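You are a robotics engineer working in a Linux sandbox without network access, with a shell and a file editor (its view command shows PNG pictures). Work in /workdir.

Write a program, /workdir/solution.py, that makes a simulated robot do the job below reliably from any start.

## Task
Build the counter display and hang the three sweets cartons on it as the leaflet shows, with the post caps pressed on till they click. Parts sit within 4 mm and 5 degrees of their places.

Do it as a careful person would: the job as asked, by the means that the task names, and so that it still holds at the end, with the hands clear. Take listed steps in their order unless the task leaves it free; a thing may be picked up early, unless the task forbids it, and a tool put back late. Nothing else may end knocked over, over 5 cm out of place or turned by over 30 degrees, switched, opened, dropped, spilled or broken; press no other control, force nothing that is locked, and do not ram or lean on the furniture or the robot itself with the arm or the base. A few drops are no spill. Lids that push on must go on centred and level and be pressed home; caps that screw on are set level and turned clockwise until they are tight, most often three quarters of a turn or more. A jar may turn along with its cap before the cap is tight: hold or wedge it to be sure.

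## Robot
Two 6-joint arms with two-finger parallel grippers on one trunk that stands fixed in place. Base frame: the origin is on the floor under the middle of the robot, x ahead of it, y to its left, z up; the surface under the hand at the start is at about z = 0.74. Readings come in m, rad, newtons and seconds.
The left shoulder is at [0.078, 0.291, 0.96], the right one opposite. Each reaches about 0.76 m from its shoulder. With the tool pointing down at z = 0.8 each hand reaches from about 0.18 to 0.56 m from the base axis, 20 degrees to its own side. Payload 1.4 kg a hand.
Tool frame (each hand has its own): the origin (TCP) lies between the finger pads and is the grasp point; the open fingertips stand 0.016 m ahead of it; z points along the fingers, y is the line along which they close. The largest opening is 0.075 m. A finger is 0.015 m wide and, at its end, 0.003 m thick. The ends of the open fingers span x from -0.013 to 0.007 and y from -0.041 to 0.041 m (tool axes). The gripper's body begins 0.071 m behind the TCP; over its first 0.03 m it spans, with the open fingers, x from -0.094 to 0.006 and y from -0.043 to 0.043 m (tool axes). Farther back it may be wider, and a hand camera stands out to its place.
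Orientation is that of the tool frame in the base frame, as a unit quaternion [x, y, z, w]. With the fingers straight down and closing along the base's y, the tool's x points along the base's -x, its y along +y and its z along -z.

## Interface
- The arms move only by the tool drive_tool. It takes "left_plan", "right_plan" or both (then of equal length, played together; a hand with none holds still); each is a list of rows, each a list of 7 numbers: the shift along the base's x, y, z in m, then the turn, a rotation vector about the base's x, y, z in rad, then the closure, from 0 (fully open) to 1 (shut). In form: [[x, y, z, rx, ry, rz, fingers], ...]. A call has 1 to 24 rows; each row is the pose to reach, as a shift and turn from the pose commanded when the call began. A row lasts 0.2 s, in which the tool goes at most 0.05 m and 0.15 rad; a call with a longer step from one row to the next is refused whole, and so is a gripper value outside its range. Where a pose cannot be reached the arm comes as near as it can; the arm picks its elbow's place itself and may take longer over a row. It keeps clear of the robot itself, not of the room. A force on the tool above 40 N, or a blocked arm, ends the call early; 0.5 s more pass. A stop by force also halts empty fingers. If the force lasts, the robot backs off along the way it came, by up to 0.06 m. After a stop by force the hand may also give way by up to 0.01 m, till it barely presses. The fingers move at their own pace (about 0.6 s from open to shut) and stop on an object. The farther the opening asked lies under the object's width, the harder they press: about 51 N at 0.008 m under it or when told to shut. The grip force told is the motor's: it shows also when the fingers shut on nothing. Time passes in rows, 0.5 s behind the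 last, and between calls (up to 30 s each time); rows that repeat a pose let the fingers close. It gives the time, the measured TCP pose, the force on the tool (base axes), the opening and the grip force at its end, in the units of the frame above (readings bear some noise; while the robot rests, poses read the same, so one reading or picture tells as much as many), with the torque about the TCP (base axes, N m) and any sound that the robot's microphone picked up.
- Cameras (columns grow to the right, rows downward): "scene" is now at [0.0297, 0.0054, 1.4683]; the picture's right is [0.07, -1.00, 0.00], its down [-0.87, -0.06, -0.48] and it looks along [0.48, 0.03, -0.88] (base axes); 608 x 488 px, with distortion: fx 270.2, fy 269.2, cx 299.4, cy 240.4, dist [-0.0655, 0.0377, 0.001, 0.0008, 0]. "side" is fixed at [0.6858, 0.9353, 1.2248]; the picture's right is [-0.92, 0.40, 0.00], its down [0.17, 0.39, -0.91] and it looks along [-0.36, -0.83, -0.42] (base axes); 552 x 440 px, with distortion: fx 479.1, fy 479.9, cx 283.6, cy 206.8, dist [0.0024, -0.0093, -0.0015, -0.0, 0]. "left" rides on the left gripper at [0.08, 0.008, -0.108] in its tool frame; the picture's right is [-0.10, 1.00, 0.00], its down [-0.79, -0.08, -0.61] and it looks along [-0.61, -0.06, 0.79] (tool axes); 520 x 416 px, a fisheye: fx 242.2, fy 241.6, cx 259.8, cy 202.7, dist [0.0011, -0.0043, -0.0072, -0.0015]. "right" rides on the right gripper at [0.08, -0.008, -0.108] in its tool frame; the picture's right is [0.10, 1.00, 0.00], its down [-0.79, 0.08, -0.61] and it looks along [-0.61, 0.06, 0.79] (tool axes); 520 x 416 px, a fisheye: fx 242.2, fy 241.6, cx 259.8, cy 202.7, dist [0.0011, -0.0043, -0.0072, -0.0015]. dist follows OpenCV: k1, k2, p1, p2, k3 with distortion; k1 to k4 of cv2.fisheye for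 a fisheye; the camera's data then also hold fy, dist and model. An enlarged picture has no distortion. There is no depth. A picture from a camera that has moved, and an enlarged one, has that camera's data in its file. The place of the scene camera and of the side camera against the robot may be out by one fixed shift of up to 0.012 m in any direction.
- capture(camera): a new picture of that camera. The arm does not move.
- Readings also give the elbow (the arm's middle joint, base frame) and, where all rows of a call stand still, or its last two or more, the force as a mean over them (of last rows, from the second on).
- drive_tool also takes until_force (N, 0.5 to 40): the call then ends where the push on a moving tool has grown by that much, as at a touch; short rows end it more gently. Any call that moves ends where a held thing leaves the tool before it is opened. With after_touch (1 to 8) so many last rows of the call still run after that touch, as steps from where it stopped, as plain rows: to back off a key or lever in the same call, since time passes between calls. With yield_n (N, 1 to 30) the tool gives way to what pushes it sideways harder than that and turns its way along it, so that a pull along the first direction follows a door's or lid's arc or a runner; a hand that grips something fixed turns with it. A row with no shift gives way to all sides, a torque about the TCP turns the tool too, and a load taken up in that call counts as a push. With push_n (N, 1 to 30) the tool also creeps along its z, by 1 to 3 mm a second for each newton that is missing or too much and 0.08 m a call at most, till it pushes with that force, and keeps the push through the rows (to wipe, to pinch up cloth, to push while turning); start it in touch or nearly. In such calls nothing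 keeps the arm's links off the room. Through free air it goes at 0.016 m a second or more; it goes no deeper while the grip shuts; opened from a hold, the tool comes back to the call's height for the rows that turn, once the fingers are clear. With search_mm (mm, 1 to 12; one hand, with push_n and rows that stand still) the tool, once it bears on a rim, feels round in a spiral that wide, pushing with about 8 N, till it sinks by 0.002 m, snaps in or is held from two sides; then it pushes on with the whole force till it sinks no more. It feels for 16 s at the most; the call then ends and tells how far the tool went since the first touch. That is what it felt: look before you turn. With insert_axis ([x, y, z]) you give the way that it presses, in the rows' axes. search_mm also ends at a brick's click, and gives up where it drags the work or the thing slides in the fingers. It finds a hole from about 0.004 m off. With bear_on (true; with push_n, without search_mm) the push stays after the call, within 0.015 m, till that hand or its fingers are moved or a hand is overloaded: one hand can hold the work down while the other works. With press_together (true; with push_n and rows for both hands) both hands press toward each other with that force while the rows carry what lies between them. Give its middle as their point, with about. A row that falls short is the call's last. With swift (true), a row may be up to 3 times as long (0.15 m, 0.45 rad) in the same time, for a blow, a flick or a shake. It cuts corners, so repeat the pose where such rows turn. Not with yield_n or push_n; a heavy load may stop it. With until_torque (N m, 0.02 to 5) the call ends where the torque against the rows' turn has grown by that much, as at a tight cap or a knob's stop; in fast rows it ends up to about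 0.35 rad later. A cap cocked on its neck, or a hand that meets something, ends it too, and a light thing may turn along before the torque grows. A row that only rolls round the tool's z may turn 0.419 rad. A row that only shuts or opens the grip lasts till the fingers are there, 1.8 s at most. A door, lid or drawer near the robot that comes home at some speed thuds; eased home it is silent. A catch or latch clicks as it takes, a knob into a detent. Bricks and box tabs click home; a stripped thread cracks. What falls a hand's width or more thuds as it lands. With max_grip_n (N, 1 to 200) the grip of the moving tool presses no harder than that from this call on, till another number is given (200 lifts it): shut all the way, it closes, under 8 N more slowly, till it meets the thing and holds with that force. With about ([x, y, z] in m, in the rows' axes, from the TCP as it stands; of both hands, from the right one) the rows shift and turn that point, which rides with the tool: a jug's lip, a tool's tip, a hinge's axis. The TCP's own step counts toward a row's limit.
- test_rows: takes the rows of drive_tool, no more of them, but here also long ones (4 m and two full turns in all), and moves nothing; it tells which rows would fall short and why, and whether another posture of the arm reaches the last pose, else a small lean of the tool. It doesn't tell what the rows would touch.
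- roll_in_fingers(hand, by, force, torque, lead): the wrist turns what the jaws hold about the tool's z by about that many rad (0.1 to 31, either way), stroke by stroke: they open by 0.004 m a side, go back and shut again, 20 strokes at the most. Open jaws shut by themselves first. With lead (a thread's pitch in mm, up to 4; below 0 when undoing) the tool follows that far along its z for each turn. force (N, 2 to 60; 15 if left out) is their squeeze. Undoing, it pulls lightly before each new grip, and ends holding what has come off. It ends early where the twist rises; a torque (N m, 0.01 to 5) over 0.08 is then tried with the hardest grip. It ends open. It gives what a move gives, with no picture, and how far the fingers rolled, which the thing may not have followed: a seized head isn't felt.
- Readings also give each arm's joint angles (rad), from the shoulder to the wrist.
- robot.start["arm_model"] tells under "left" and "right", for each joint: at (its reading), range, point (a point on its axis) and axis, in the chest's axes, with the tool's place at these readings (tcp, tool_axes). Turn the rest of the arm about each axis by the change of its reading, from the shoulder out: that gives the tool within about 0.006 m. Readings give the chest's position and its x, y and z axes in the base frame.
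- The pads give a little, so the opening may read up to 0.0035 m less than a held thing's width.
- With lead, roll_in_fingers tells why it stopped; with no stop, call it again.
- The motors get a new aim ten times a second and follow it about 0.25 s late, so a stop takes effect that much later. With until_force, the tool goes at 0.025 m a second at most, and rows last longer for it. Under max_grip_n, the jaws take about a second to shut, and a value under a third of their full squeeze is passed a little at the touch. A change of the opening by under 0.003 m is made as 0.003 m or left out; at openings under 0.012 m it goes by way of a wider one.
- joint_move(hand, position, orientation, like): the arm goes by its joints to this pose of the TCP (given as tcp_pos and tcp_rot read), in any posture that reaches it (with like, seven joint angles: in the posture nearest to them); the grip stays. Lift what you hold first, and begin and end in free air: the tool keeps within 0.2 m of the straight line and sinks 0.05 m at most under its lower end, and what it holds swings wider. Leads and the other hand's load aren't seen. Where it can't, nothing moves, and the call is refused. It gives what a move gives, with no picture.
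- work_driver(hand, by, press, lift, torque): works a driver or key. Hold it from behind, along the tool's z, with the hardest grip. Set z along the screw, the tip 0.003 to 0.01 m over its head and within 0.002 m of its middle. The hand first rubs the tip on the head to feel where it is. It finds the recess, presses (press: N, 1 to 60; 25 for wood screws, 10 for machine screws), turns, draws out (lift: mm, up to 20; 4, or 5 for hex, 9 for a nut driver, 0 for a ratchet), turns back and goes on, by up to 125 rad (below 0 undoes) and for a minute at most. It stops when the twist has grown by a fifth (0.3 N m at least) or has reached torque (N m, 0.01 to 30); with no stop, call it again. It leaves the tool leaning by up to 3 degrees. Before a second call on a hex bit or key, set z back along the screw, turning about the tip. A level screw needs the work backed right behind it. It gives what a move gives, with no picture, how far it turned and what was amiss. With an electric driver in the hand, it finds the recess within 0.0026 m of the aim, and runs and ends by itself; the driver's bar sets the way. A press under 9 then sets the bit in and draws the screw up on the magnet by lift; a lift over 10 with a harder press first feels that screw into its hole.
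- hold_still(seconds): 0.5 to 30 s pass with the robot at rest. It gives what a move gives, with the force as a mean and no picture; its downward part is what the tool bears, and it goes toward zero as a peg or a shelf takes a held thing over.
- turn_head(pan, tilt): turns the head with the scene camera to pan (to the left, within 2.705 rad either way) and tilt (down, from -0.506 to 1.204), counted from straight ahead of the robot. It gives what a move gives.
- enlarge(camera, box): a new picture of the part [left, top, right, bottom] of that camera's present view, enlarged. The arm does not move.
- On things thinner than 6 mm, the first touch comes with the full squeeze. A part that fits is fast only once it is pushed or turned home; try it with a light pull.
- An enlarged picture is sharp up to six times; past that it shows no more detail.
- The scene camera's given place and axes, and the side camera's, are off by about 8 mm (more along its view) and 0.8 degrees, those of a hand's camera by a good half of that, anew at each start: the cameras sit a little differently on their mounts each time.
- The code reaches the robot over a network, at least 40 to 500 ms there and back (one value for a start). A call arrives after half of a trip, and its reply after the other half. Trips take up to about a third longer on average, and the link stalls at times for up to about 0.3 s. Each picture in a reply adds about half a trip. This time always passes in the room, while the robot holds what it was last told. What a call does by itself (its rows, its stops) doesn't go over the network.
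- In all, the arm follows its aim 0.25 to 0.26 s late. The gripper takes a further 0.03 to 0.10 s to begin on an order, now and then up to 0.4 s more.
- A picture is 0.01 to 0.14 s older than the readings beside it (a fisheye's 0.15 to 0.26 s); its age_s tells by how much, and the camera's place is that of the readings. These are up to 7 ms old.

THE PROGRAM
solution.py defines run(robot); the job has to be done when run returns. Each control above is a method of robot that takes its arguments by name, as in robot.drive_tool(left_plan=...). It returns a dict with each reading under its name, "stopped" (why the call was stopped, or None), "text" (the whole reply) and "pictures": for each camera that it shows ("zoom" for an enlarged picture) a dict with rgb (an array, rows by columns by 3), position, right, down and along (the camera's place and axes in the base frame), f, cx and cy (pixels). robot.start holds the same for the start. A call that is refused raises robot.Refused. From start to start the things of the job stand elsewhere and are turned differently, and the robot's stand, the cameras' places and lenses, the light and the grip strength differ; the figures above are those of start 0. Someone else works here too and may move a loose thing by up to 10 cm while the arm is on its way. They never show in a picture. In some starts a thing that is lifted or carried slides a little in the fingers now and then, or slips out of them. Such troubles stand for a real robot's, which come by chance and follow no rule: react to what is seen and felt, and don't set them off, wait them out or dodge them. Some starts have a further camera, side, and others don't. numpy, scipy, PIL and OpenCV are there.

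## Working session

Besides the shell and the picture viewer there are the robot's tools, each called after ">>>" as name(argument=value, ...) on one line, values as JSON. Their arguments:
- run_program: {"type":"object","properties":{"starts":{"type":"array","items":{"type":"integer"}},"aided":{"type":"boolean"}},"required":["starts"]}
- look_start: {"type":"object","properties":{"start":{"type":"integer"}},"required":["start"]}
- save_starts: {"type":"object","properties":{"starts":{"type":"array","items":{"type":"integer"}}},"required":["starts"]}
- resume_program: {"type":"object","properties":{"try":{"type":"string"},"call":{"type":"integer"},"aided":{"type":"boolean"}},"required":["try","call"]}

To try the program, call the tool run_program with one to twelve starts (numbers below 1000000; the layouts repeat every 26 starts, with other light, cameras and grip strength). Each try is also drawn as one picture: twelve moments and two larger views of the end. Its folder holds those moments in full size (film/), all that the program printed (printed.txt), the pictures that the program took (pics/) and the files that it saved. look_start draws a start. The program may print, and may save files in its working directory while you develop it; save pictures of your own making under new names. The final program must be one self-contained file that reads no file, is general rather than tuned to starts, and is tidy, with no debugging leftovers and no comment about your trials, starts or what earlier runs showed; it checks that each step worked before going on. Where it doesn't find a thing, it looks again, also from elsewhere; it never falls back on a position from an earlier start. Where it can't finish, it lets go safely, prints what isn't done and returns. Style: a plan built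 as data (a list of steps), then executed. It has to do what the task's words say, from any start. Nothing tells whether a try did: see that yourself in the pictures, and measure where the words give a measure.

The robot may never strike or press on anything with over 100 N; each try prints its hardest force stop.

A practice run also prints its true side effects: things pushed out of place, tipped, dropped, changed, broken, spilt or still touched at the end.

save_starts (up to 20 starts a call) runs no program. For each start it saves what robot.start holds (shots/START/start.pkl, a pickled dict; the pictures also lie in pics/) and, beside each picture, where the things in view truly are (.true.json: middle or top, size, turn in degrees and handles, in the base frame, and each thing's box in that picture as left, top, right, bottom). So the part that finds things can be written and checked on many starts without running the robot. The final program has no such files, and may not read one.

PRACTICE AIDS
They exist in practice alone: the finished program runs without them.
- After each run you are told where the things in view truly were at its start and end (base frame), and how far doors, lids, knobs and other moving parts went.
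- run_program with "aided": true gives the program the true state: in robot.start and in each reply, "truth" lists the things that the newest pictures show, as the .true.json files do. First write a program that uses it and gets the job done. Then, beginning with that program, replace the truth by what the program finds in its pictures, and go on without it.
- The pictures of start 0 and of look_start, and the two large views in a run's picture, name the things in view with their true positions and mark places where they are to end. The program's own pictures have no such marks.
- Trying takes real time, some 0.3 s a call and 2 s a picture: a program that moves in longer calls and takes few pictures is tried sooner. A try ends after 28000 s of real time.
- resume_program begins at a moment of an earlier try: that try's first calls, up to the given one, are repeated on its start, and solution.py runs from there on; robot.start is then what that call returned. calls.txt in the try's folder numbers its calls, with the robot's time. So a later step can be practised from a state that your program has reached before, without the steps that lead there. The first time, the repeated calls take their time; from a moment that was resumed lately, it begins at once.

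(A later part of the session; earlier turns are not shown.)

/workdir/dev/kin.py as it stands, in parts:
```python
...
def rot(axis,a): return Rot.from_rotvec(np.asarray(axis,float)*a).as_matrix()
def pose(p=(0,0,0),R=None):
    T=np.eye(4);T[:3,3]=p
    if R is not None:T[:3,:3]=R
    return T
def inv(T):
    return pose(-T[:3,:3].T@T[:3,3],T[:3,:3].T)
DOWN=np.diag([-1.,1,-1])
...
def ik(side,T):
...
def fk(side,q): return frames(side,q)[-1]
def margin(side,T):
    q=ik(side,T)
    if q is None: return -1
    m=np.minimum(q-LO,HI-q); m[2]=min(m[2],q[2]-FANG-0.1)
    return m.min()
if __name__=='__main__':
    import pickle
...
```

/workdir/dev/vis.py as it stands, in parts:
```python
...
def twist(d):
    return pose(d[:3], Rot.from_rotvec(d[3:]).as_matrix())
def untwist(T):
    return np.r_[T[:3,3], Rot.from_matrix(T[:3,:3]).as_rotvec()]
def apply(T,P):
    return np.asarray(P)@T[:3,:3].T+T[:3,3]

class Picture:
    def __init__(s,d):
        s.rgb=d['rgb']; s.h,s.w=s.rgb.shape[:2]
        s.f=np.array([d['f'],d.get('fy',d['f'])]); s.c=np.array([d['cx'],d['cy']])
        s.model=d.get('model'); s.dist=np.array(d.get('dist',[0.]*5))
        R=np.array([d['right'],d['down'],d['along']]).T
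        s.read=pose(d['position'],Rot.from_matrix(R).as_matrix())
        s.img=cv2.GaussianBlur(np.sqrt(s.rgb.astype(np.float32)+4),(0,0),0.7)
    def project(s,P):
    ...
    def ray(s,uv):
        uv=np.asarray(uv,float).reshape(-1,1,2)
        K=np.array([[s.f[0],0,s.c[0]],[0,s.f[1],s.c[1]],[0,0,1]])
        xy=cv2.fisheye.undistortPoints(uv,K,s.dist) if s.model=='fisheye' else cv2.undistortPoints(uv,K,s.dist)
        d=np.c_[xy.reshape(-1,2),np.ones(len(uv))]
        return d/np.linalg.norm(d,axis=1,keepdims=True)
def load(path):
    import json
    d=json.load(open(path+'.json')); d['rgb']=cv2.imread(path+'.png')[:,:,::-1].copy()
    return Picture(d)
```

```bash
cd /workdir/dev; sed -i "s/s.c=np.array(\[d\['cx'\],d\['cy'\]\])/s.c=np.array([d['cx'],d['cy']])-0.5/" vis.py; cat >> vis.py <<'E'

class Shape:
    """edges to look for, convex solids that hide things"""
    def __init__(s,*pieces):
        s.edges=np.array([e for p in pieces for e in p[0]],float).reshape(-1,2,3)
        s.solids=[]
        s.corners=np.vstack([s.edges.reshape(-1,3)]+[np.array(v) for p in pieces for v in p[1]])
        for p in pieces:
            for v in p[1]:
                s.solids.append(np.unique(ConvexHull(v).equations.round(6),axis=0))
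def loop(P): return [(P[i-1],P[i]) for i in range(len(P))]
def prism(A,B,ends=(1,1)):
    return (loop(A)*ends[0]+loop(B)*ends[1]+list(zip(A,B)),[list(A)+list(B)])
def rect(x,y,z): return [(x[0],y[0],z),(x[1],y[0],z),(x[1],y[1],z),(x[0],y[1],z)]
def box(x,y,z,ends=(1,1)): return prism(rect(x,y,z[0]),rect(x,y,z[1]),ends)
def pm(a,c=0): return (c-a,c+a)
def lines(e): return (list(e),[])
def solid(p): return ([],p[1])

def hidden(P,eye,bodies,skin=0.0004):
    out=np.zeros(len(P),bool)
    for shape,T in bodies:
        Ti=inv(T);p=apply(Ti,P);d=apply(Ti,eye)-p
        for eq in shape.solids:
            den=d@eq[:,:3].T; num=-(p@eq[:,:3].T+eq[:,3]+skin)
            t=num/np.where(np.abs(den)<1e-12,1e-12,den)
            lo=np.where(den<0,t,0).max(1); hi=np.where(den>=0,t,1).min(1)
            out|=np.maximum(lo,0)<np.minimum(hi,1)
    return out

def samples(pic,C,bodies,blocks=(),chunk=14,most=10):
    """visible edge pieces: body index, edge index, share along edge, half length px"""
    rows=[]
    Ci=inv(C)
    for b,(shape,T) in enumerate(bodies):
        if not len(shape.edges): continue
        t=(np.arange(24)+.5)/24
        E=shape.edges
        P=E[:,None,0]+t[None,:,None]*(E[:,1]-E[:,0])[:,None]
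        Pc=apply(Ci@T,P);uv=pic.project(Pc)
        inside=(Pc[...,2]>0.02)&(uv>-20).all(-1)&(uv<[pic.w+20,pic.h+20]).all(-1)
        step=np.linalg.norm(np.diff(uv,axis=1),axis=-1)
        for e in np.flatnonzero(inside.any(1)):
            k=np.flatnonzero(inside[e]);a,c=k[0]/24,(k[-1]+1)/24
            L=step[e,np.minimum(k,22)].sum()
            if L<4: continue
            n=int(np.clip(L//chunk,1,most))
            rows+=[(b,e,a+(c-a)*(i+.5)/n,min(0.4*L/n,12),(c-a)/n*0.4) for i in range(n)]
    if not rows: return np.zeros((0,5))
    rows=np.array(rows)
    ok=np.ones(len(rows),bool)
    for s in (-1,0,1):
        P=points(rows,bodies,s*rows[:,4])
        Pc=apply(Ci,P);uv=pic.project(Pc)
        ok&=(Pc[:,2]>0.02)&(uv>3).all(1)&(uv<[pic.w-4,pic.h-4]).all(1)&~hidden(P,C[:3,3],list(bodies)+list(blocks))
        if pic.model=='fisheye': ok&=np.linalg.norm(uv-pic.c,axis=1)<0.47*pic.w
    return rows[ok]
def points(rows,bodies,shift=0):
    P=np.zeros((len(rows),3));t=rows[:,2]+shift
    for b,(shape,T) in enumerate(bodies):
        m=rows[:,0]==b
        if m.any():
            E=shape.edges[rows[m,1].astype(int)]
            P[m]=apply(T,E[:,0]+t[m,None]*(E[:,1]-E[:,0]))
    return P
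NC=5
def edge_hits(pic,uv,tan,half,reach):
    """the strongest steps of colour across each edge piece: offsets and strengths"""
    nrm=np.c_[-tan[:,1],tan[:,0]]
    R=int(min(reach.max(),70))+3
    o=np.arange(-R,R+1);a=np.linspace(-1,1,7)
    m=(uv[:,None,None]+o[None,None,:,None]*nrm[:,None,None]+(a[None,:]*half[:,None])[:,:,None,None]*tan[:,None,None]).astype(np.float32).reshape(-1,len(o),2)
    v=cv2.remap(pic.img,m[...,0],m[...,1],cv2.INTER_LINEAR,borderMode=cv2.BORDER_REPLICATE).reshape(len(uv),7,len(o),3)
    g=v[:,:,2:]-v[:,:,:-2]
    mean=g.mean(1)
    mag=np.linalg.norm(mean,axis=-1)
    noise=np.linalg.norm(g.std(1),axis=-1)
    l,c,r=mag[:,:-2],mag[:,1:-1],mag[:,2:]
    off=o[2:-2]+0.5*(r-l)/np.maximum(2*c-l-r,1e-6)
    q=np.clip((c-0.8*noise[:,1:-1]-0.05),0,None);q=q/(q+0.35)
    q=np.where((c>l)&(c>=r)&(np.abs(off)<reach[:,None]),q,0)
    k=np.argsort(-q*np.exp(-0.5*(off/reach[:,None])**2),axis=1)[:,:NC]
    return np.take_along_axis(off,k,1),np.take_along_axis(q,k,1)

def beam(J,off,q,S,sig,order,width=200):
    n=J.shape[1]
    x=np.zeros((1,n));P=S[None];sc=np.zeros(1)
    for i in order:
        Pj=P@J[i];v=Pj@J[i]+sig[i]**2
        r=off[i][None]-(x@J[i])[:,None]
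        like=np.log(q[i]+1e-9)[None]+np.log(14/np.sqrt(v))[:,None]-0.5*r*r/v[:,None]
        tot=(sc[:,None]+np.c_[like,np.full(len(x),-1.0)])
        flat=np.argsort(-tot.ravel())[:width]
        flat=flat[tot.ravel()[flat]>tot.max()-15]
        h,c=np.divmod(flat,tot.shape[1])
        hit=c<off.shape[1]
        K=Pj[h]/v[h,None]*hit[:,None]
        x=x[h]+K*r[h,np.minimum(c,off.shape[1]-1)][:,None]
        P=P[h]-K[:,:,None]*Pj[h][:,None,:];sc=tot.ravel()[flat]
    return x

def settle(J,off,q,W,x0,x,sig,scales=(3,2,1.4,1,1,1)):
    """robust least squares from many first guesses at once"""
    for k in scales:
        r=off[None]-(x@J.T)[:,:,None]
        w=q[None]*np.exp(-0.5*(r/(k*sig[None,:,None]))**2)
        tot=w.sum(2)
        target=(w*off[None]).sum(2)/(tot+1e-12)
        wt=tot/(tot+0.08)*np.sqrt(w.max(2))/(k*sig)**2
        H=W+np.einsum('hi,ia,ib->hab',wt,J,J,optimize=True)
        x=np.linalg.solve(H,((wt*target)@J-W@x0)[...,None])[...,0]
    score=np.log1p(8*w.max(2)).sum(1)-0.5*np.einsum('ha,ab,hb->h',x+x0,W,x+x0)
    b=score.argmax()
    return x[b],H[b],w[b].max(1),target[b]-J@x[b]

def fit(pics,place,S,blocks=None,rounds=3,slack=0.00025,search=True,most=10):
    S=np.diag(np.square(S)) if np.ndim(S)==1 else S
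    n=len(S);W=np.linalg.inv(S);x=np.zeros(n);cover=S
    rng=np.random.default_rng(0)
    eps=1e-5
    for it in range(rounds):
        cams,bodies=place(x)
        near=[place(x+eps*e) for e in np.eye(n)]
        data=[]
        for k,pic in enumerate(pics):
            rows=samples(pic,cams[k],bodies,blocks(x) if blocks else (),most=most)
            if not len(rows): continue
            Ci=inv(cams[k]);Pc=apply(Ci,points(rows,bodies));uv=pic.project(Pc)
            tan=pic.project(apply(Ci,points(rows,bodies,1e-3)))-uv;tan/=np.linalg.norm(tan,axis=1,keepdims=True)
            nrm=np.c_[-tan[:,1],tan[:,0]]
            J=np.array([((pic.project(apply(inv(c[k]),points(rows,b)))-uv)*nrm).sum(1)/eps for c,b in near]).T
            scale=pic.f[0]/np.linalg.norm(Pc,axis=1)
            sig=np.hypot(0.5,slack*scale)
            reach=3*np.sqrt(np.einsum('ia,ab,ib->i',J,cover,J)+sig**2)+1.5
            off,q=edge_hits(pic,uv,tan,rows[:,3],reach)
            data.append((J,off,q,sig,np.c_[np.full(len(rows),k),rows[:,:3]],uv,nrm,scale))
        J,off,q,sig,who,uv,nrm,scale=(np.concatenate(d) for d in zip(*data))
        first=np.zeros((1,n))
        if it==0 and search:
            good=np.flatnonzero(q.max(1)>0.3)
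            for _ in range(3):
                first=np.vstack([first,beam(J,off,q,S,2*sig,rng.permutation(good)[:70])[::12]])
        d,H,match,res=settle(J,off,q,W,x,first,sig)
        x=x+d
        cover=np.linalg.inv(H)*30+S*(0.02 if it==0 else 0.002)
    return dict(x=x,H=H,match=match,res=res,who=who,uv=uv+nrm*(J@d)[:,None],nrm=nrm,scale=scale)

def draw(pic,C,bodies,k=1,blocks=(),col=(0,255,0),r=None,idx=None,box=None):
    im=cv2.resize((255*(pic.rgb[:,:,::-1]/255.)**0.7).astype(np.uint8),None,fx=k,fy=k,interpolation=cv2.INTER_CUBIC)
    rows=samples(pic,C,bodies,blocks,chunk=4,most=60)
    if len(rows):
        uv=pic.project(apply(inv(C),points(rows,bodies)))
        for p in uv: cv2.circle(im,tuple((((p+.5)*k-.5)*16).round().astype(int).tolist()),8,col,-1,cv2.LINE_AA,4)
    return im
def tile(ims,cols,out):
    h=max(i.shape[0] for i in ims);w=max(i.shape[1] for i in ims)
    M=np.zeros(((len(ims)+cols-1)//cols*h,cols*w,3),np.uint8)
    for k,i in enumerate(ims): M[k//cols*h:k//cols*h+i.shape[0],k%cols*w:k%cols*w+i.shape[1]]=i
    cv2.imwrite(out,M)
E
cat > t1.py <<'E'
from vis import *
import time,pickle
np.set_printoptions(precision=4,suppress=True,linewidth=150)
P='../runs/005_start3/pics/'
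kit=Shape(box(pm(.18,-.03),pm(.45),(-.009,0)),box(pm(.065),pm(.15),(0,.008)),
  box(pm(.003,-.12),pm(.114,.315),(0,.05)),box(pm(.003,-.03),pm(.114,.315),(0,.07)),box(pm(.003,.06),pm(.114,.315),(0,.085)),
  box(pm(.01,.095),pm(.012,-.23),(0.03,.25)),box(pm(.01,.095),pm(.012,-.32),(0.03,.25)))
K=pose([.515,.08,.749])
out={}
for name,nums in (('scene',[1,2,3,4,5,6,7,8,10,11]),('side',[13,14,15,16,17,19,20,21,22])):
    pics=[load(P+'000_'+name)]+[load(P+'%03d_zoom'%n) for n in nums]
    C=pics[0].read
    t=time.time()
    r=fit(pics[:1],lambda x:([C@twist(x)],[(kit,K)]),[.01]*3+[.015]*3,slack=0.001)
    C=C@twist(r['x']);print(r['x'],time.time()-t,r['match'].mean())
    r=fit(pics,lambda x:([C@twist(x)]*len(pics),[(kit,K)]),[.003]*3+[.003]*3,slack=0.0005)
    C=C@twist(r['x']);print(r['x'],time.time()-t,r['match'].mean())
    out[name]=C
    if name=='scene': ims=[draw(p,C,[(kit,K)]) for p in (pics[0],pics[1],pics[4],pics[6])]
    else: ims+=[draw(p,C,[(kit,K)]) for p in (pics[4],pics[6])]
pickle.dump(out,open('cams3.pkl','wb'))
tile(ims,3,'/tmp/a.png')
E
python3 t1.py
```

```text
[-0.0065  0.0031  0.0056 -0.0034 -0.0084  0.0055] 0.03806471824645996 0.5091919950547324
[ 0.0001 -0.0008  0.0022 -0.0019  0.0001  0.0008] 0.1689145565032959 0.5674084337149788
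[-0.0059  0.0003  0.0021 -0.0012 -0.0003 -0.0029] 0.04522395133972168 0.5378823428920397
[ 0.0001  0.001  -0.0008  0.0019  0.     -0.0008] 0.16247320175170898 0.5342335803462944
```

View /tmp/a.png

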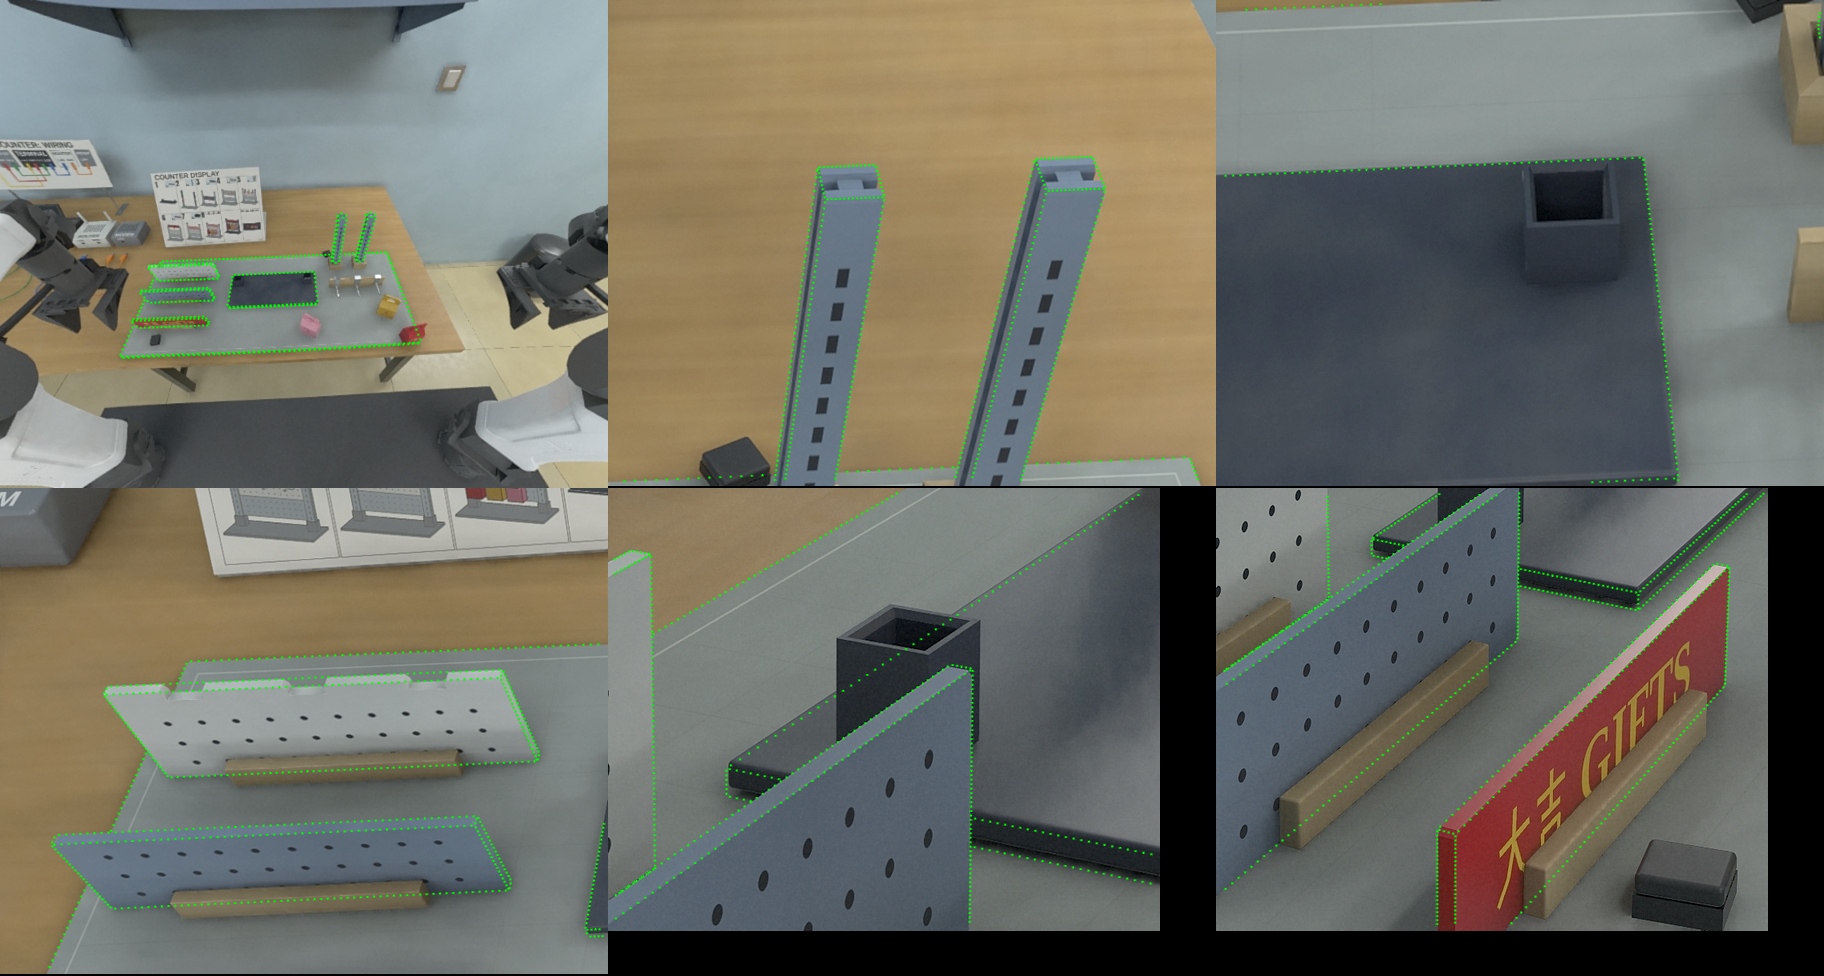

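```bash
cd /workdir/dev; cat > t2.py <<'E'
from vis import *
import pickle
np.set_printoptions(precision=1,suppress=True,linewidth=150)
P='../runs/005_start3/pics/'
cams=pickle.load(open('cams3.pkl','rb'));K=pose([.515,.08,.749])
def bp(n,uv,ax,val):
    C=inv(K)@cams['scene' if n<=11 else 'side'];p=load(P+'%03d_zoom'%n)
    d=p.ray(uv)@C[:3,:3].T
    return (C[:3,3]+d*((val-C[ax,3])/d[:,ax])[:,None])*1000
def ortho(n,o,a,b,size,res=0.0001,step=0.005,gam=0.6):
    C=inv(K)@cams['scene' if n<=11 else 'side'];p=load(P+'%03d_zoom'%n)
    o,a,b=map(np.array,(o,a,b))
    j,i=np.mgrid[0:int(size[1]/res),0:int(size[0]/res)]
    m=p.project(apply(inv(C),o+(i*res)[...,None]*a+(j*res)[...,None]*b)).astype(np.float32)
    im=cv2.remap((255*(p.rgb[:,:,::-1]/255.)**gam).astype(np.uint8),m[...,0],m[...,1],cv2.INTER_CUBIC)
    ov=im.copy()
    for s in np.arange(0,size[0],step):
        cv2.line(ov,(round(s/res),0),(round(s/res),9999),(0,255,0),1);cv2.putText(im,'%d'%round(1000*(o+s*a)@np.abs(a)),(round(s/res)+1,10),0,.35,(0,255,255))
    for s in np.arange(0,size[1],step):
        cv2.line(ov,(0,round(s/res)),(9999,round(s/res)),(0,255,0),1);cv2.putText(im,'%d'%round(1000*(o+s*b)@np.abs(b)),(1,round(s/res)-2),0,.35,(0,255,255))
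    return cv2.addWeighted(im,.8,ov,.2,0)
if __name__=='__main__':
    print('socket R top',bp(4,[(308,225),(403,221),(306,167),(398,164)],2,.045))
    print('socket L top',bp(5,[(284,225),(378,222),(295,165),(382,162)],2,.045))
    print('holder bottom',bp(2,[(198,319),(295,316),(378,310),(472,307)],2,0))
    print('rail bottom',bp(3,[(142,232),(496,217)],2,0))
    print('racks bottom',bp(7,[(200,346),(442,334),(256,207),(476,196),(302,86),(509,76)],2,0))
    print('line',bp(11,[(0,400),(600,370),(0,362),(126,78)],2,0))
    print('plain holes',bp(6,[(108,369),(145,367),(438,355),(125,388),(449,373),(142,406),(459,391)],0,-.033))
    print('notched holes',bp(6,[(168,236),(202,234),(473,223),(182,256),(482,243),(196,275),(492,261)],0,.057))
    ims=[ortho(4,(.065,-.095,.045),-Y,-X,(.05,.05)),ortho(15,(.065,-.103,.05),-X,-Z,(.05,.055)),
     ortho(1,(.085,-.205,.255),-Y,-Z,(.05,.075),res=0.00015),
     ortho(17,(.057,.43,.095),-Y,-Z,(.12,.1),res=0.0002,step=.01),
     ortho(14,(.025,-.22,.06),-X,-Z,(.09,.065),res=0.00015),
     ortho(13,(.125,-.218,.07),-X,-Z,(.06,.075),res=0.00015),]
    tile(ims,3,'/tmp/a.png')
E
python3 t2.py
```

```text
socket R top [[  12.1 -103.5   45. ]
 [  12.  -135.9   45. ]
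 [  36.2 -104.1   45. ]
 [  35.8 -136.1   45. ]]
socket L top [[ 11.4 134.8  45. ]
 [ 10.9 102.8  45. ]
 [ 36.2 134.6  45. ]
 [ 35.9 104.3  45. ]]
holder bottom [[  74.  -207.4    0. ]
 [  73.2 -255.9    0. ]
 [  74.7 -297.8    0. ]
 [  74.  -344.9    0. ]]
rail bottom [[  -2.8 -197.3    0. ]
 [  -3.4 -387.3    0. ]]
racks bottom [[-131.5  385.4    0. ]
 [-131.4  245.     0. ]
 [ -42.3  384.4    0. ]
 [ -41.7  246.3    0. ]
 [  48.4  385.3    0. ]
 [  49.1  245.3    0. ]]
line [[-199.3  435.4    0. ]
 [-199.5  286.5    0. ]
 [-190.   439.7    0. ]
 [-116.3  439.5    0. ]]
plain holes [[-33.  405.4  54.6]
 [-33.  385.2  54.9]
 [-33.  225.6  53.6]
 [-33.  405.6  34.2]
 [-33.  225.3  34.4]
 [-33.  405.2  14.1]
 [-33.  225.4  14.5]]
notched holes [[ 57.  405.4  54.1]
 [ 57.  385.2  54.6]
 [ 57.  225.5  54. ]
 [ 57.  405.9  33.7]
 [ 57.  225.8  33.6]
 [ 57.  406.1  13.5]
 [ 57.  225.   14.6]]
```

View /tmp/a.png

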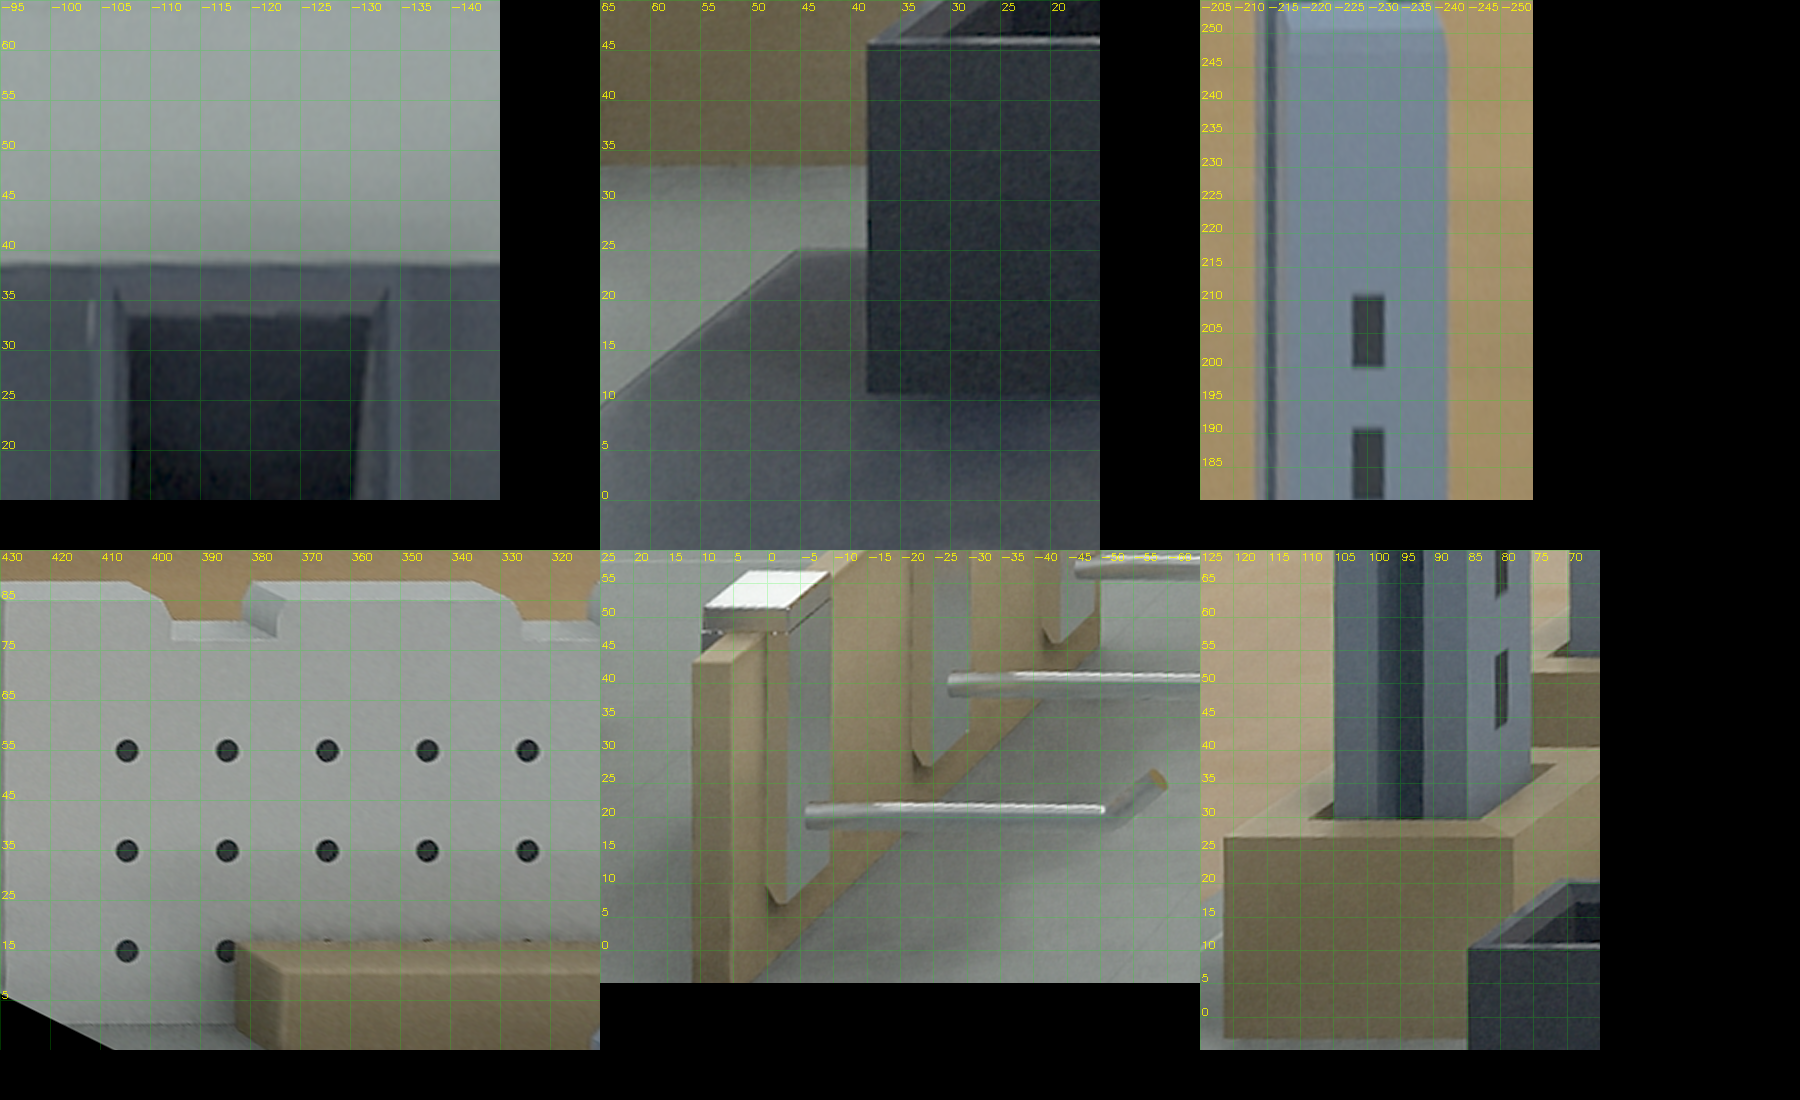

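```bash
cd /workdir/dev; cat > rb.py <<'E'
import pickle,time,os
from vis import *
np.set_printoptions(precision=4,suppress=True,linewidth=170)
class Bot:
    def __init__(s,robot):
        s.robot=robot;s.last=robot.start;s.grip={'left':0,'right':0};s.log=[('start',{},robot.start)]
    def call(s,name,**kw):
        r=getattr(s.robot,name)(**kw)
        if 'left_tcp_pos' in r: s.last=r
        s.log.append((name,kw,r))
        if r.get('stopped'): print('STOP',name,r['stopped'])
        return r
    def save(s): pickle.dump(s.log,open('log.pkl','wb'))
    def q(s,h): return np.array(s.last[h+'_joint angles'])[[0,1,3,4,5,6]]
    def T(s,h): return pose(s.last[h+'_tcp_pos'],Rot.from_quat(s.last[h+'_tcp_rot']).as_matrix())
    def rows(s,h,Ts,T0,**kw):
        while Ts:
            part,Ts=Ts[:24],Ts[24:]
            rows=[[*(T[:3,3]-T0[:3,3]),*Rot.from_matrix(T[:3,:3]@T0[:3,:3].T).as_rotvec(),s.grip[h]] for T in part]
            r=s.call('drive_tool',**{h+'_plan':np.array(rows).tolist()},**kw);T0=part[-1]
            if r['stopped']: break
        return r
    def goto(s,h,T,hold=1,**kw):
        q0,q1=s.q(h),ik(h,T)
        for n in range(1,200):
            Ts=[fk(h,q0+(q1-q0)*i/n) for i in range(n+1)]
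            d=np.array([untwist(inv(a)@b) for a,b in zip(Ts,Ts[1:])])
            if np.linalg.norm(d[:,:3],axis=1).max()<0.04 and np.linalg.norm(d[:,3:],axis=1).max()<0.14: break
        return s.rows(h,Ts[1:]+Ts[-1:]*hold,Ts[0],**kw)
    def line(s,h,T,step=0.02,hold=0,**kw):
        T0=s.T(h);dp=T[:3,3]-T0[:3,3];dr=Rot.from_matrix(T[:3,:3]@T0[:3,:3].T).as_rotvec()
        n=int(max(np.linalg.norm(dp)/step,np.linalg.norm(dr)/0.12))+1
        Ts=[pose(T0[:3,3]+dp*i/n,Rot.from_rotvec(dr*i/n).as_matrix()@T0[:3,:3]) for i in range(1,n+1)]
        return s.rows(h,Ts+Ts[-1:]*hold,T0,**kw)
    def shift(s,h,d,**kw):
        return s.line(h,pose(d)@s.T(h),**kw)
    def err(s,h,T):
        A=s.T(h);return np.r_[1000*(A[:3,3]-T[:3,3]),np.degrees(Rot.from_matrix(A[:3,:3]@T[:3,:3].T).as_rotvec())]
    def fingers(s,h,c,**kw):
        s.grip[h]=c
        return s.call('drive_tool',**{h+'_plan':[[0]*6+[c]]},**kw)
    def shot(s,cam): return Picture(s.call('capture',camera=cam)['pictures'][cam])
    def zoom(s,cam,uv,w):
        return Picture(s.call('enlarge',camera=cam,box=[int(uv[0]-w/2),int(uv[1]-.4*w),int(uv[0]+w/2),int(uv[1]+.4*w)])['pictures']['zoom'])
def tool(p,lean=0,yaw=0,roll=0):
    return pose(p,rot(Z,np.radians(yaw))@rot(Y,-np.radians(lean))@rot(Z,np.radians(roll))@DOWN)
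E
cd ..; cat > solution.py <<'E'
import sys; sys.path.insert(0,'/workdir/dev')
from rb import *
def run(robot):
    b=Bot(robot);rng=np.random.default_rng(1)
    fx,fy=[t['centre'][:2] for t in robot.start['truth'] if t['name']=='plain pegboard'][0]+np.array([.03,-.315])
    t0=time.time()
    for h,s in (('left',1),('right',-1)):
        home=b.T(h)
        for i in range(22):
            while 1:
                p=[rng.uniform(0.25,fx+(.05 if s>0 else -.04)),s*rng.uniform(-0.05,0.4),rng.uniform(0.92,1.04)]
                T=tool(p,rng.uniform(-5,35),rng.uniform(-70,70),rng.uniform(-50,50))
                if margin(h,T)>0.1: break
            r=b.goto(h,T)
            e=[b.err(h,T)]
            if i<6:
                for k in range(3):
                    b.line(h,T,hold=1);e.append(b.err(h,T))
            print(h,i,round(r['time_s'],1),round(time.time()-t0,1),list(r['pictures']),*[x.round(1) for x in e],b.last[h+'_force'])
            b.shot(h)
        b.goto(h,home)
    print(r['text'])
    b.save()
E
```

```text
(no output)
```

>>> run_program(starts=[3,9], aided=true)

```text
start 3: the program ran to its end; ended at 217 s after 126 calls; force stops 0; side effects: none; picture: runs/006_start3/film.png
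truly, at the start (base frame, m): grooved post middle [0.61, -0.15, 0.874], turned -90.0 degrees; grooved post middle [0.61, -0.24, 0.874], turned -90.0 degrees; plain pegboard middle [0.485, 0.395, 0.784], turned -90.0 degrees; notched pegboard middle [0.575, 0.395, 0.791], turned -90.0 degrees; header sign middle [0.395, 0.395, 0.774], turned -90.0 degrees; display hook middle [0.488, -0.14, 0.781], turned -90.0 degrees; red sweets carton middle [0.32, -0.336, 0.797], turned 100.0 degrees; display hook middle [0.488, -0.21, 0.781], turned -90.0 degrees; yellow sweets carton middle [0.409, -0.287, 0.797], turned -116.0 degrees; display hook middle [0.488, -0.28, 0.781], turned -90.0 degrees; pink sweets carton middle [0.362, -0.038, 0.797], turned 61.0 degrees; post cap middle [0.348, 0.436, 0.757], turned 10.0 degrees; post cap middle [0.664, -0.127, 0.757], turned -67.0 degrees
truly, at the end (base frame, m): grooved post middle [0.61, -0.15, 0.874], turned -90.0 degrees; grooved post middle [0.61, -0.24, 0.874], turned -90.0 degrees; plain pegboard middle [0.485, 0.395, 0.784], turned -90.0 degrees; notched pegboard middle [0.575, 0.395, 0.791], turned -90.0 degrees; header sign middle [0.395, 0.395, 0.774], turned -90.0 degrees; display hook middle [0.488, -0.14, 0.781], turned -90.0 degrees; red sweets carton middle [0.32, -0.336, 0.797], turned 100.0 degrees; display hook middle [0.488, -0.21, 0.781], turned -90.0 degrees; yellow sweets carton middle [0.409, -0.287, 0.797], turned -116.0 degrees; display hook middle [0.488, -0.28, 0.781], turned -90.0 degrees; pink sweets carton middle [0.362, -0.038, 0.797], turned 61.0 degrees; post cap middle [0.348, 0.436, 0.757], turned 10.0 degrees; post cap middle [0.664, -0.127, 0.757], turned -67.0 degrees
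4]
right 3 135.2 113.3 [] [ 0.2  0.2 -0.   0.5 -0.2  0.4] [-0.3  0.5 -0.1  0.1  0.  -0.1] [ 0.3 -0.2 -0.1  0.1 -0.  -0.2] [ 0.1 -0.7  0.2 -0.   0.1 -0.2] [-0.2, 0.2, -0.7]
right 4 141.9 117.5 [] [-0.7  0.6 -1.2 -0.1 -0.4 -0. ] [-0.1  1.1  0.5 -0.  -0.1  0.4] [ 0.3 -0.3 -0.   0.   0.2 -0. ] [ 0.3 -0.3 -0.   0.   0.2 -0. ] [0.7, -0.2, 0.0]
right 5 149.2 122.5 [] [ 0.5 -0.7  0.  -0.1 -0.2 -0.2] [ 0.3  0.6  0.2 -0.   0.   0.2] [-0.7 -1.3 -1.  -0.2  0.3  0.2] [-0.2  0.2 -0.1  0.2 -0.1 -0.1] [-0.1, -0.6, -0.7]
right 6 157.2 125.1 [] [ 1.6 -0.1  0.6 -0.1  0.   0. ] [0.3, -0.5, 0.6]
right 7 160.4 127.5 [] [-0.   0.6  0.2 -0.2 -0.3 -0.3] [-3.2, -0.1, -0.7]
right 8 165.7 131.4 [] [-0.8 -0.5  0.1 -0.7  0.   0. ] [1.3, 1.1, 0.4]
right 9 170.1 134.7 [] [-0.1  0.9 -1.1  0.  -0.4  0.5] [-1.3, 0.9, -0.2]
right 10 174.2 138.4 [] [-0.7  0.2  1.2  0.   0.  -0.1] [0.2, 0.1, -0.2]
right 11 178.5 142.9 [] [ 1.5 -1.7  0.2  0.1 -0.1 -0.6] [0.0, 0.2, -0.8]
right 12 181.4 145.5 [] [-2.6  1.5  1.5  0.  -0.1  0.2] [0.0, -0.5, -0.6]
right 13 184.2 148.2 [] [ 3.  -1.4  0.1 -0.  -0.3  0.2] [-1.5, -1.1, -0.1]
right 14 187.7 150.8 [] [ 0.3  1.7 -1.3  0.2  0.4 -0.1] [-0.3, -0.6, -0.5]
right 15 190.5 154.0 [] [-1.7  0.2 -2.2 -0.2  0.1  0.1] [0.8, 0.8, 1.0]
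right 16 193.9 157.7 [] [-0.1 -1.9  1.1 -0.2  0.2 -0.4] [0.8, 0.6, 0.0]
right 17 196.8 161.5 [] [ 1.7 -0.2  0.4  0.2 -0.6  0.5] [-0.6, -0.3, 0.0]
right 18 201.7 165.6 [] [-0.9  0.5  2.   0.3 -0.6 -0.5] [-0.6, -0.6, 0.2]
right 19 205.4 168.7 [] [-0.7 -0.3 -1.4  0.2  0.2  0. ] [-0.2, 0.3, 0.0]
right 20 207.6 171.4 [] [ 0.   1.  -0.1 -0.1 -0.2  0.2] [-1.2, -1.2, -0.7]
right 21 212.4 175.4 [] [ 0.2 -0.2 -1.2 -0.4  0.1 -0.1] [0.2, -0.2, 0.3]
time_s: 212.4
left_tcp_pos: [0.2787, 0.435, 1.0116]
left_tcp_rot: [-0.002, 1.0, 0.002, -0.001]
left_force: [-0.2, 0.1, -0.1]
left_wrist_torque: [-0.01, 0.02, -0.02]
left_width: 0.075
left_finger_force: 0.0
left_joint angles: [-0.473, 0.094, 0.0, 1.602, 1.445, 1.574, -0.469]
left_elbow: [0.1, 0.3201, 1.2231]
right_tcp_pos: [0.4057, -0.3251, 0.9617]
right_tcp_rot: [0.689, -0.669, 0.012, -0.279]
right_force: [0.2, -0.2, 0.3]
right_wrist_torque: [0.01, 0.02, -0.01]
right_width: 0.075
right_finger_force: 0.1
right_joint angles: [-0.162, -0.059, 0.0, 2.016, 0.82, 1.129, -1.681]
right_elbow: [0.0639, -0.3009, 1.2241]
right joints allow a turn about the tool's z of: [4.014, -0.349]
chest position: [-0.0002, -0.0, 0.96]
chest axes: [[1.0, 0.0, 0.0], [0.0, 1.0, 0.0], [0.0, 0.0, 1.0]]
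head pan, tilt: [-0.047, 0.806]

start 9: the program ran to its end; ended at 164 s after 126 calls; force stops 0; side effects: none; picture: runs/006_start9/film.png
truly, at the start (base frame, m): grooved post middle [0.61, -0.25, 0.874], turned -90.0 degrees; grooved post middle [0.61, -0.34, 0.874], turned -90.0 degrees; plain pegboard middle [0.485, 0.295, 0.784], turned -90.0 degrees; notched pegboard middle [0.575, 0.295, 0.791], turned -90.0 degrees; header sign middle [0.395, 0.295, 0.774], turned -90.0 degrees; display hook middle [0.488, -0.24, 0.781], turned -90.0 degrees; red sweets carton middle [0.5, -0.461, 0.797], turned -157.0 degrees; display hook middle [0.488, -0.31, 0.781], turned -90.0 degrees; yellow sweets carton middle [0.394, -0.281, 0.797], turned -23.0 degrees; display hook middle [0.488, -0.38, 0.781], turned -90.0 degrees; pink sweets carton middle [0.361, -0.469, 0.797], turned -75.0 degrees; post cap middle [0.624, 0.025, 0.757], turned -149.0 degrees; post cap middle [0.411, -0.143, 0.757], turned 12.0 degrees; stand board middle [0.485, -0.02, 0.769], turned -90.0 degrees; stand foot middle [0.515, -0.02, 0.771], turned -90.0 degrees
truly, at the end (base frame, m): grooved post middle [0.61, -0.25, 0.874], turned -90.0 degrees; grooved post middle [0.61, -0.34, 0.874], turned -90.0 degrees; plain pegboard middle [0.485, 0.295, 0.784], turned -90.0 degrees; notched pegboard middle [0.575, 0.295, 0.791], turned -90.0 degrees; header sign middle [0.395, 0.295, 0.774], turned -90.0 degrees; display hook middle [0.488, -0.24, 0.781], turned -90.0 degrees; red sweets carton middle [0.5, -0.461, 0.797], turned -157.0 degrees; display hook middle [0.488, -0.31, 0.781], turned -90.0 degrees; yellow sweets carton middle [0.394, -0.281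, 0.797], turned -23.0 degrees; display hook middle [0.488, -0.38, 0.781], turned -90.0 degrees; pink sweets carton middle [0.361, -0.469, 0.797], turned -75.0 degrees; post cap middle [0.624, 0.025, 0.757], turned -149.0 degrees; post cap middle [0.411, -0.143, 0.757], turned 12.0 degrees; stand board middle [0.485, -0.02, 0.769], turned -90.0 degrees; stand foot middle [0.515, -0.02, 0.771], turned -90.0 degrees
-0.9, -0.5]
right 3 101.9 92.9 [] [-0.3 -0.5  1.3 -0.1 -0.2  0.2] [ 0.   0.   0.6 -0.1 -0.1 -0.2] [ 0.   0.2  0.2 -0.1 -0.1 -0.2] [-0.1 -0.1  0.2 -0.2  0.   0.2] [0.2, 0.0, 0.1]
right 4 106.7 97.5 [] [ 1.5 -1.1 -0.3  0.2  0.  -0.2] [-0.1  1.4  0.1 -0.1  0.1  0.3] [-0.2 -0.4 -0.4 -0.2  0.   0. ] [-0.4 -0.  -0.6 -0.1  0.1  0.1] [-0.2, -0.9, -0.2]
right 5 112.2 101.4 [] [-0.4  0.2  0.6  0.1  0.1 -0.1] [-0.4  0.2  0.7  0.1  0.1 -0.1] [-0.   0.   0.1  0.1  0.2  0.2] [-0.  -0.2 -1.8  0.  -0.1  0.1] [1.3, 0.3, -0.7]
right 6 118.2 103.9 [] [ 1.1  0.9  1.5 -0.1  0.1  0. ] [-0.4, 0.5, 0.6]
right 7 120.5 106.0 [] [ 0.3 -1.8  1.  -0.2 -0.5 -0.6] [0.1, 0.2, 0.2]
right 8 124.9 110.3 [] [-1.   0.1 -1.6 -0.7  0.2 -0. ] [0.6, -0.2, 0.1]
right 9 128.5 113.2 [] [ 0.4  0.5  0.9 -0.1 -0.2  0.5] [-2.3, -0.4, -1.4]
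right 10 131.7 116.2 [] [-0.5  0.5 -0.6 -0.1  0.4 -0.1] [1.4, 0.5, 0.3]
right 11 135.0 119.0 [] [ 0.9 -0.5  0.3  0.5 -0.1 -0.4] [0.7, 0.5, 0.3]
right 12 137.0 121.0 [] [-1.   0.6  0.2 -0.2  0.1 -0. ] [-0.9, -1.3, -0.2]
right 13 139.0 123.1 [] [ 1.   0.3  0.6 -0.  -0.5  0.5] [-1.0, 0.0, -0.7]
right 14 141.5 125.6 [] [-0.2  1.2 -0.6  0.3  0.2 -0. ] [1.3, 0.2, 0.4]
right 15 143.5 127.5 [] [-1.6 -0.8  0.6 -0.1 -0.1 -0. ] [0.7, -0.3, 0.6]
right 16 146.1 130.1 [] [ 0.5 -0.   0.5 -0.2  0.2 -0.2] [-0.6, 0.2, -0.3]
right 17 148.1 132.4 [] [ 1.4  0.6 -0.5  0.  -0.3  0.2] [-0.7, 0.6, 0.3]
right 18 152.2 135.9 [] [-0.1 -1.2  1.8  0.5 -0.5 -0.3] [-0.4, -0.9, -0.1]
right 19 155.2 139.1 [] [ 0.9  1.  -1.7  0.   0.5  0.4] [1.2, 0.0, 0.4]
right 20 156.6 141.3 [] [-0.5 -0.2  1.3  0.3 -0.5 -0. ] [-0.2, -1.1, -1.0]
right 21 160.6 145.4 [] [-0.3  0.9 -0.9  0.   0.5 -0.4] [1.3, -0.4, -0.3]
time_s: 160.6
left_tcp_pos: [0.2997, 0.3955, 1.0118]
left_tcp_rot: [0.002, 1.0, 0.004, -0.001]
left_force: [0.2, -0.3, -0.2]
left_wrist_torque: [0.01, -0.03, -0.02]
left_width: 0.0749
left_finger_force: 0.1
left_joint angles: [-0.319, 0.108, 0.0, 1.587, 1.447, 1.58, -0.323]
left_elbow: [0.1059, 0.3149, 1.2221]
right_tcp_pos: [0.4052, -0.324, 0.962]
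right_tcp_rot: [0.686, -0.672, 0.008, -0.279]
right_force: [1.3, -0.4, -0.3]
right_wrist_torque: [-0.02, 0.03, 0.0]
right_width: 0.0749
right_finger_force: 0.1
right_joint angles: [-0.162, -0.059, 0.0, 2.014, 0.824, 1.126, -1.67]
right_elbow: [0.064, -0.301, 1.2241]
right joints allow a turn about the tool's z of: [3.84, -0.349]
chest position: [-0.0, 0.0001, 0.96]
chest axes: [[1.0, 0.0, 0.0], [0.0, 1.0, 0.0], [0.0, 0.0, 1.0]]
head pan, tilt: [-0.077, 0.873]
```

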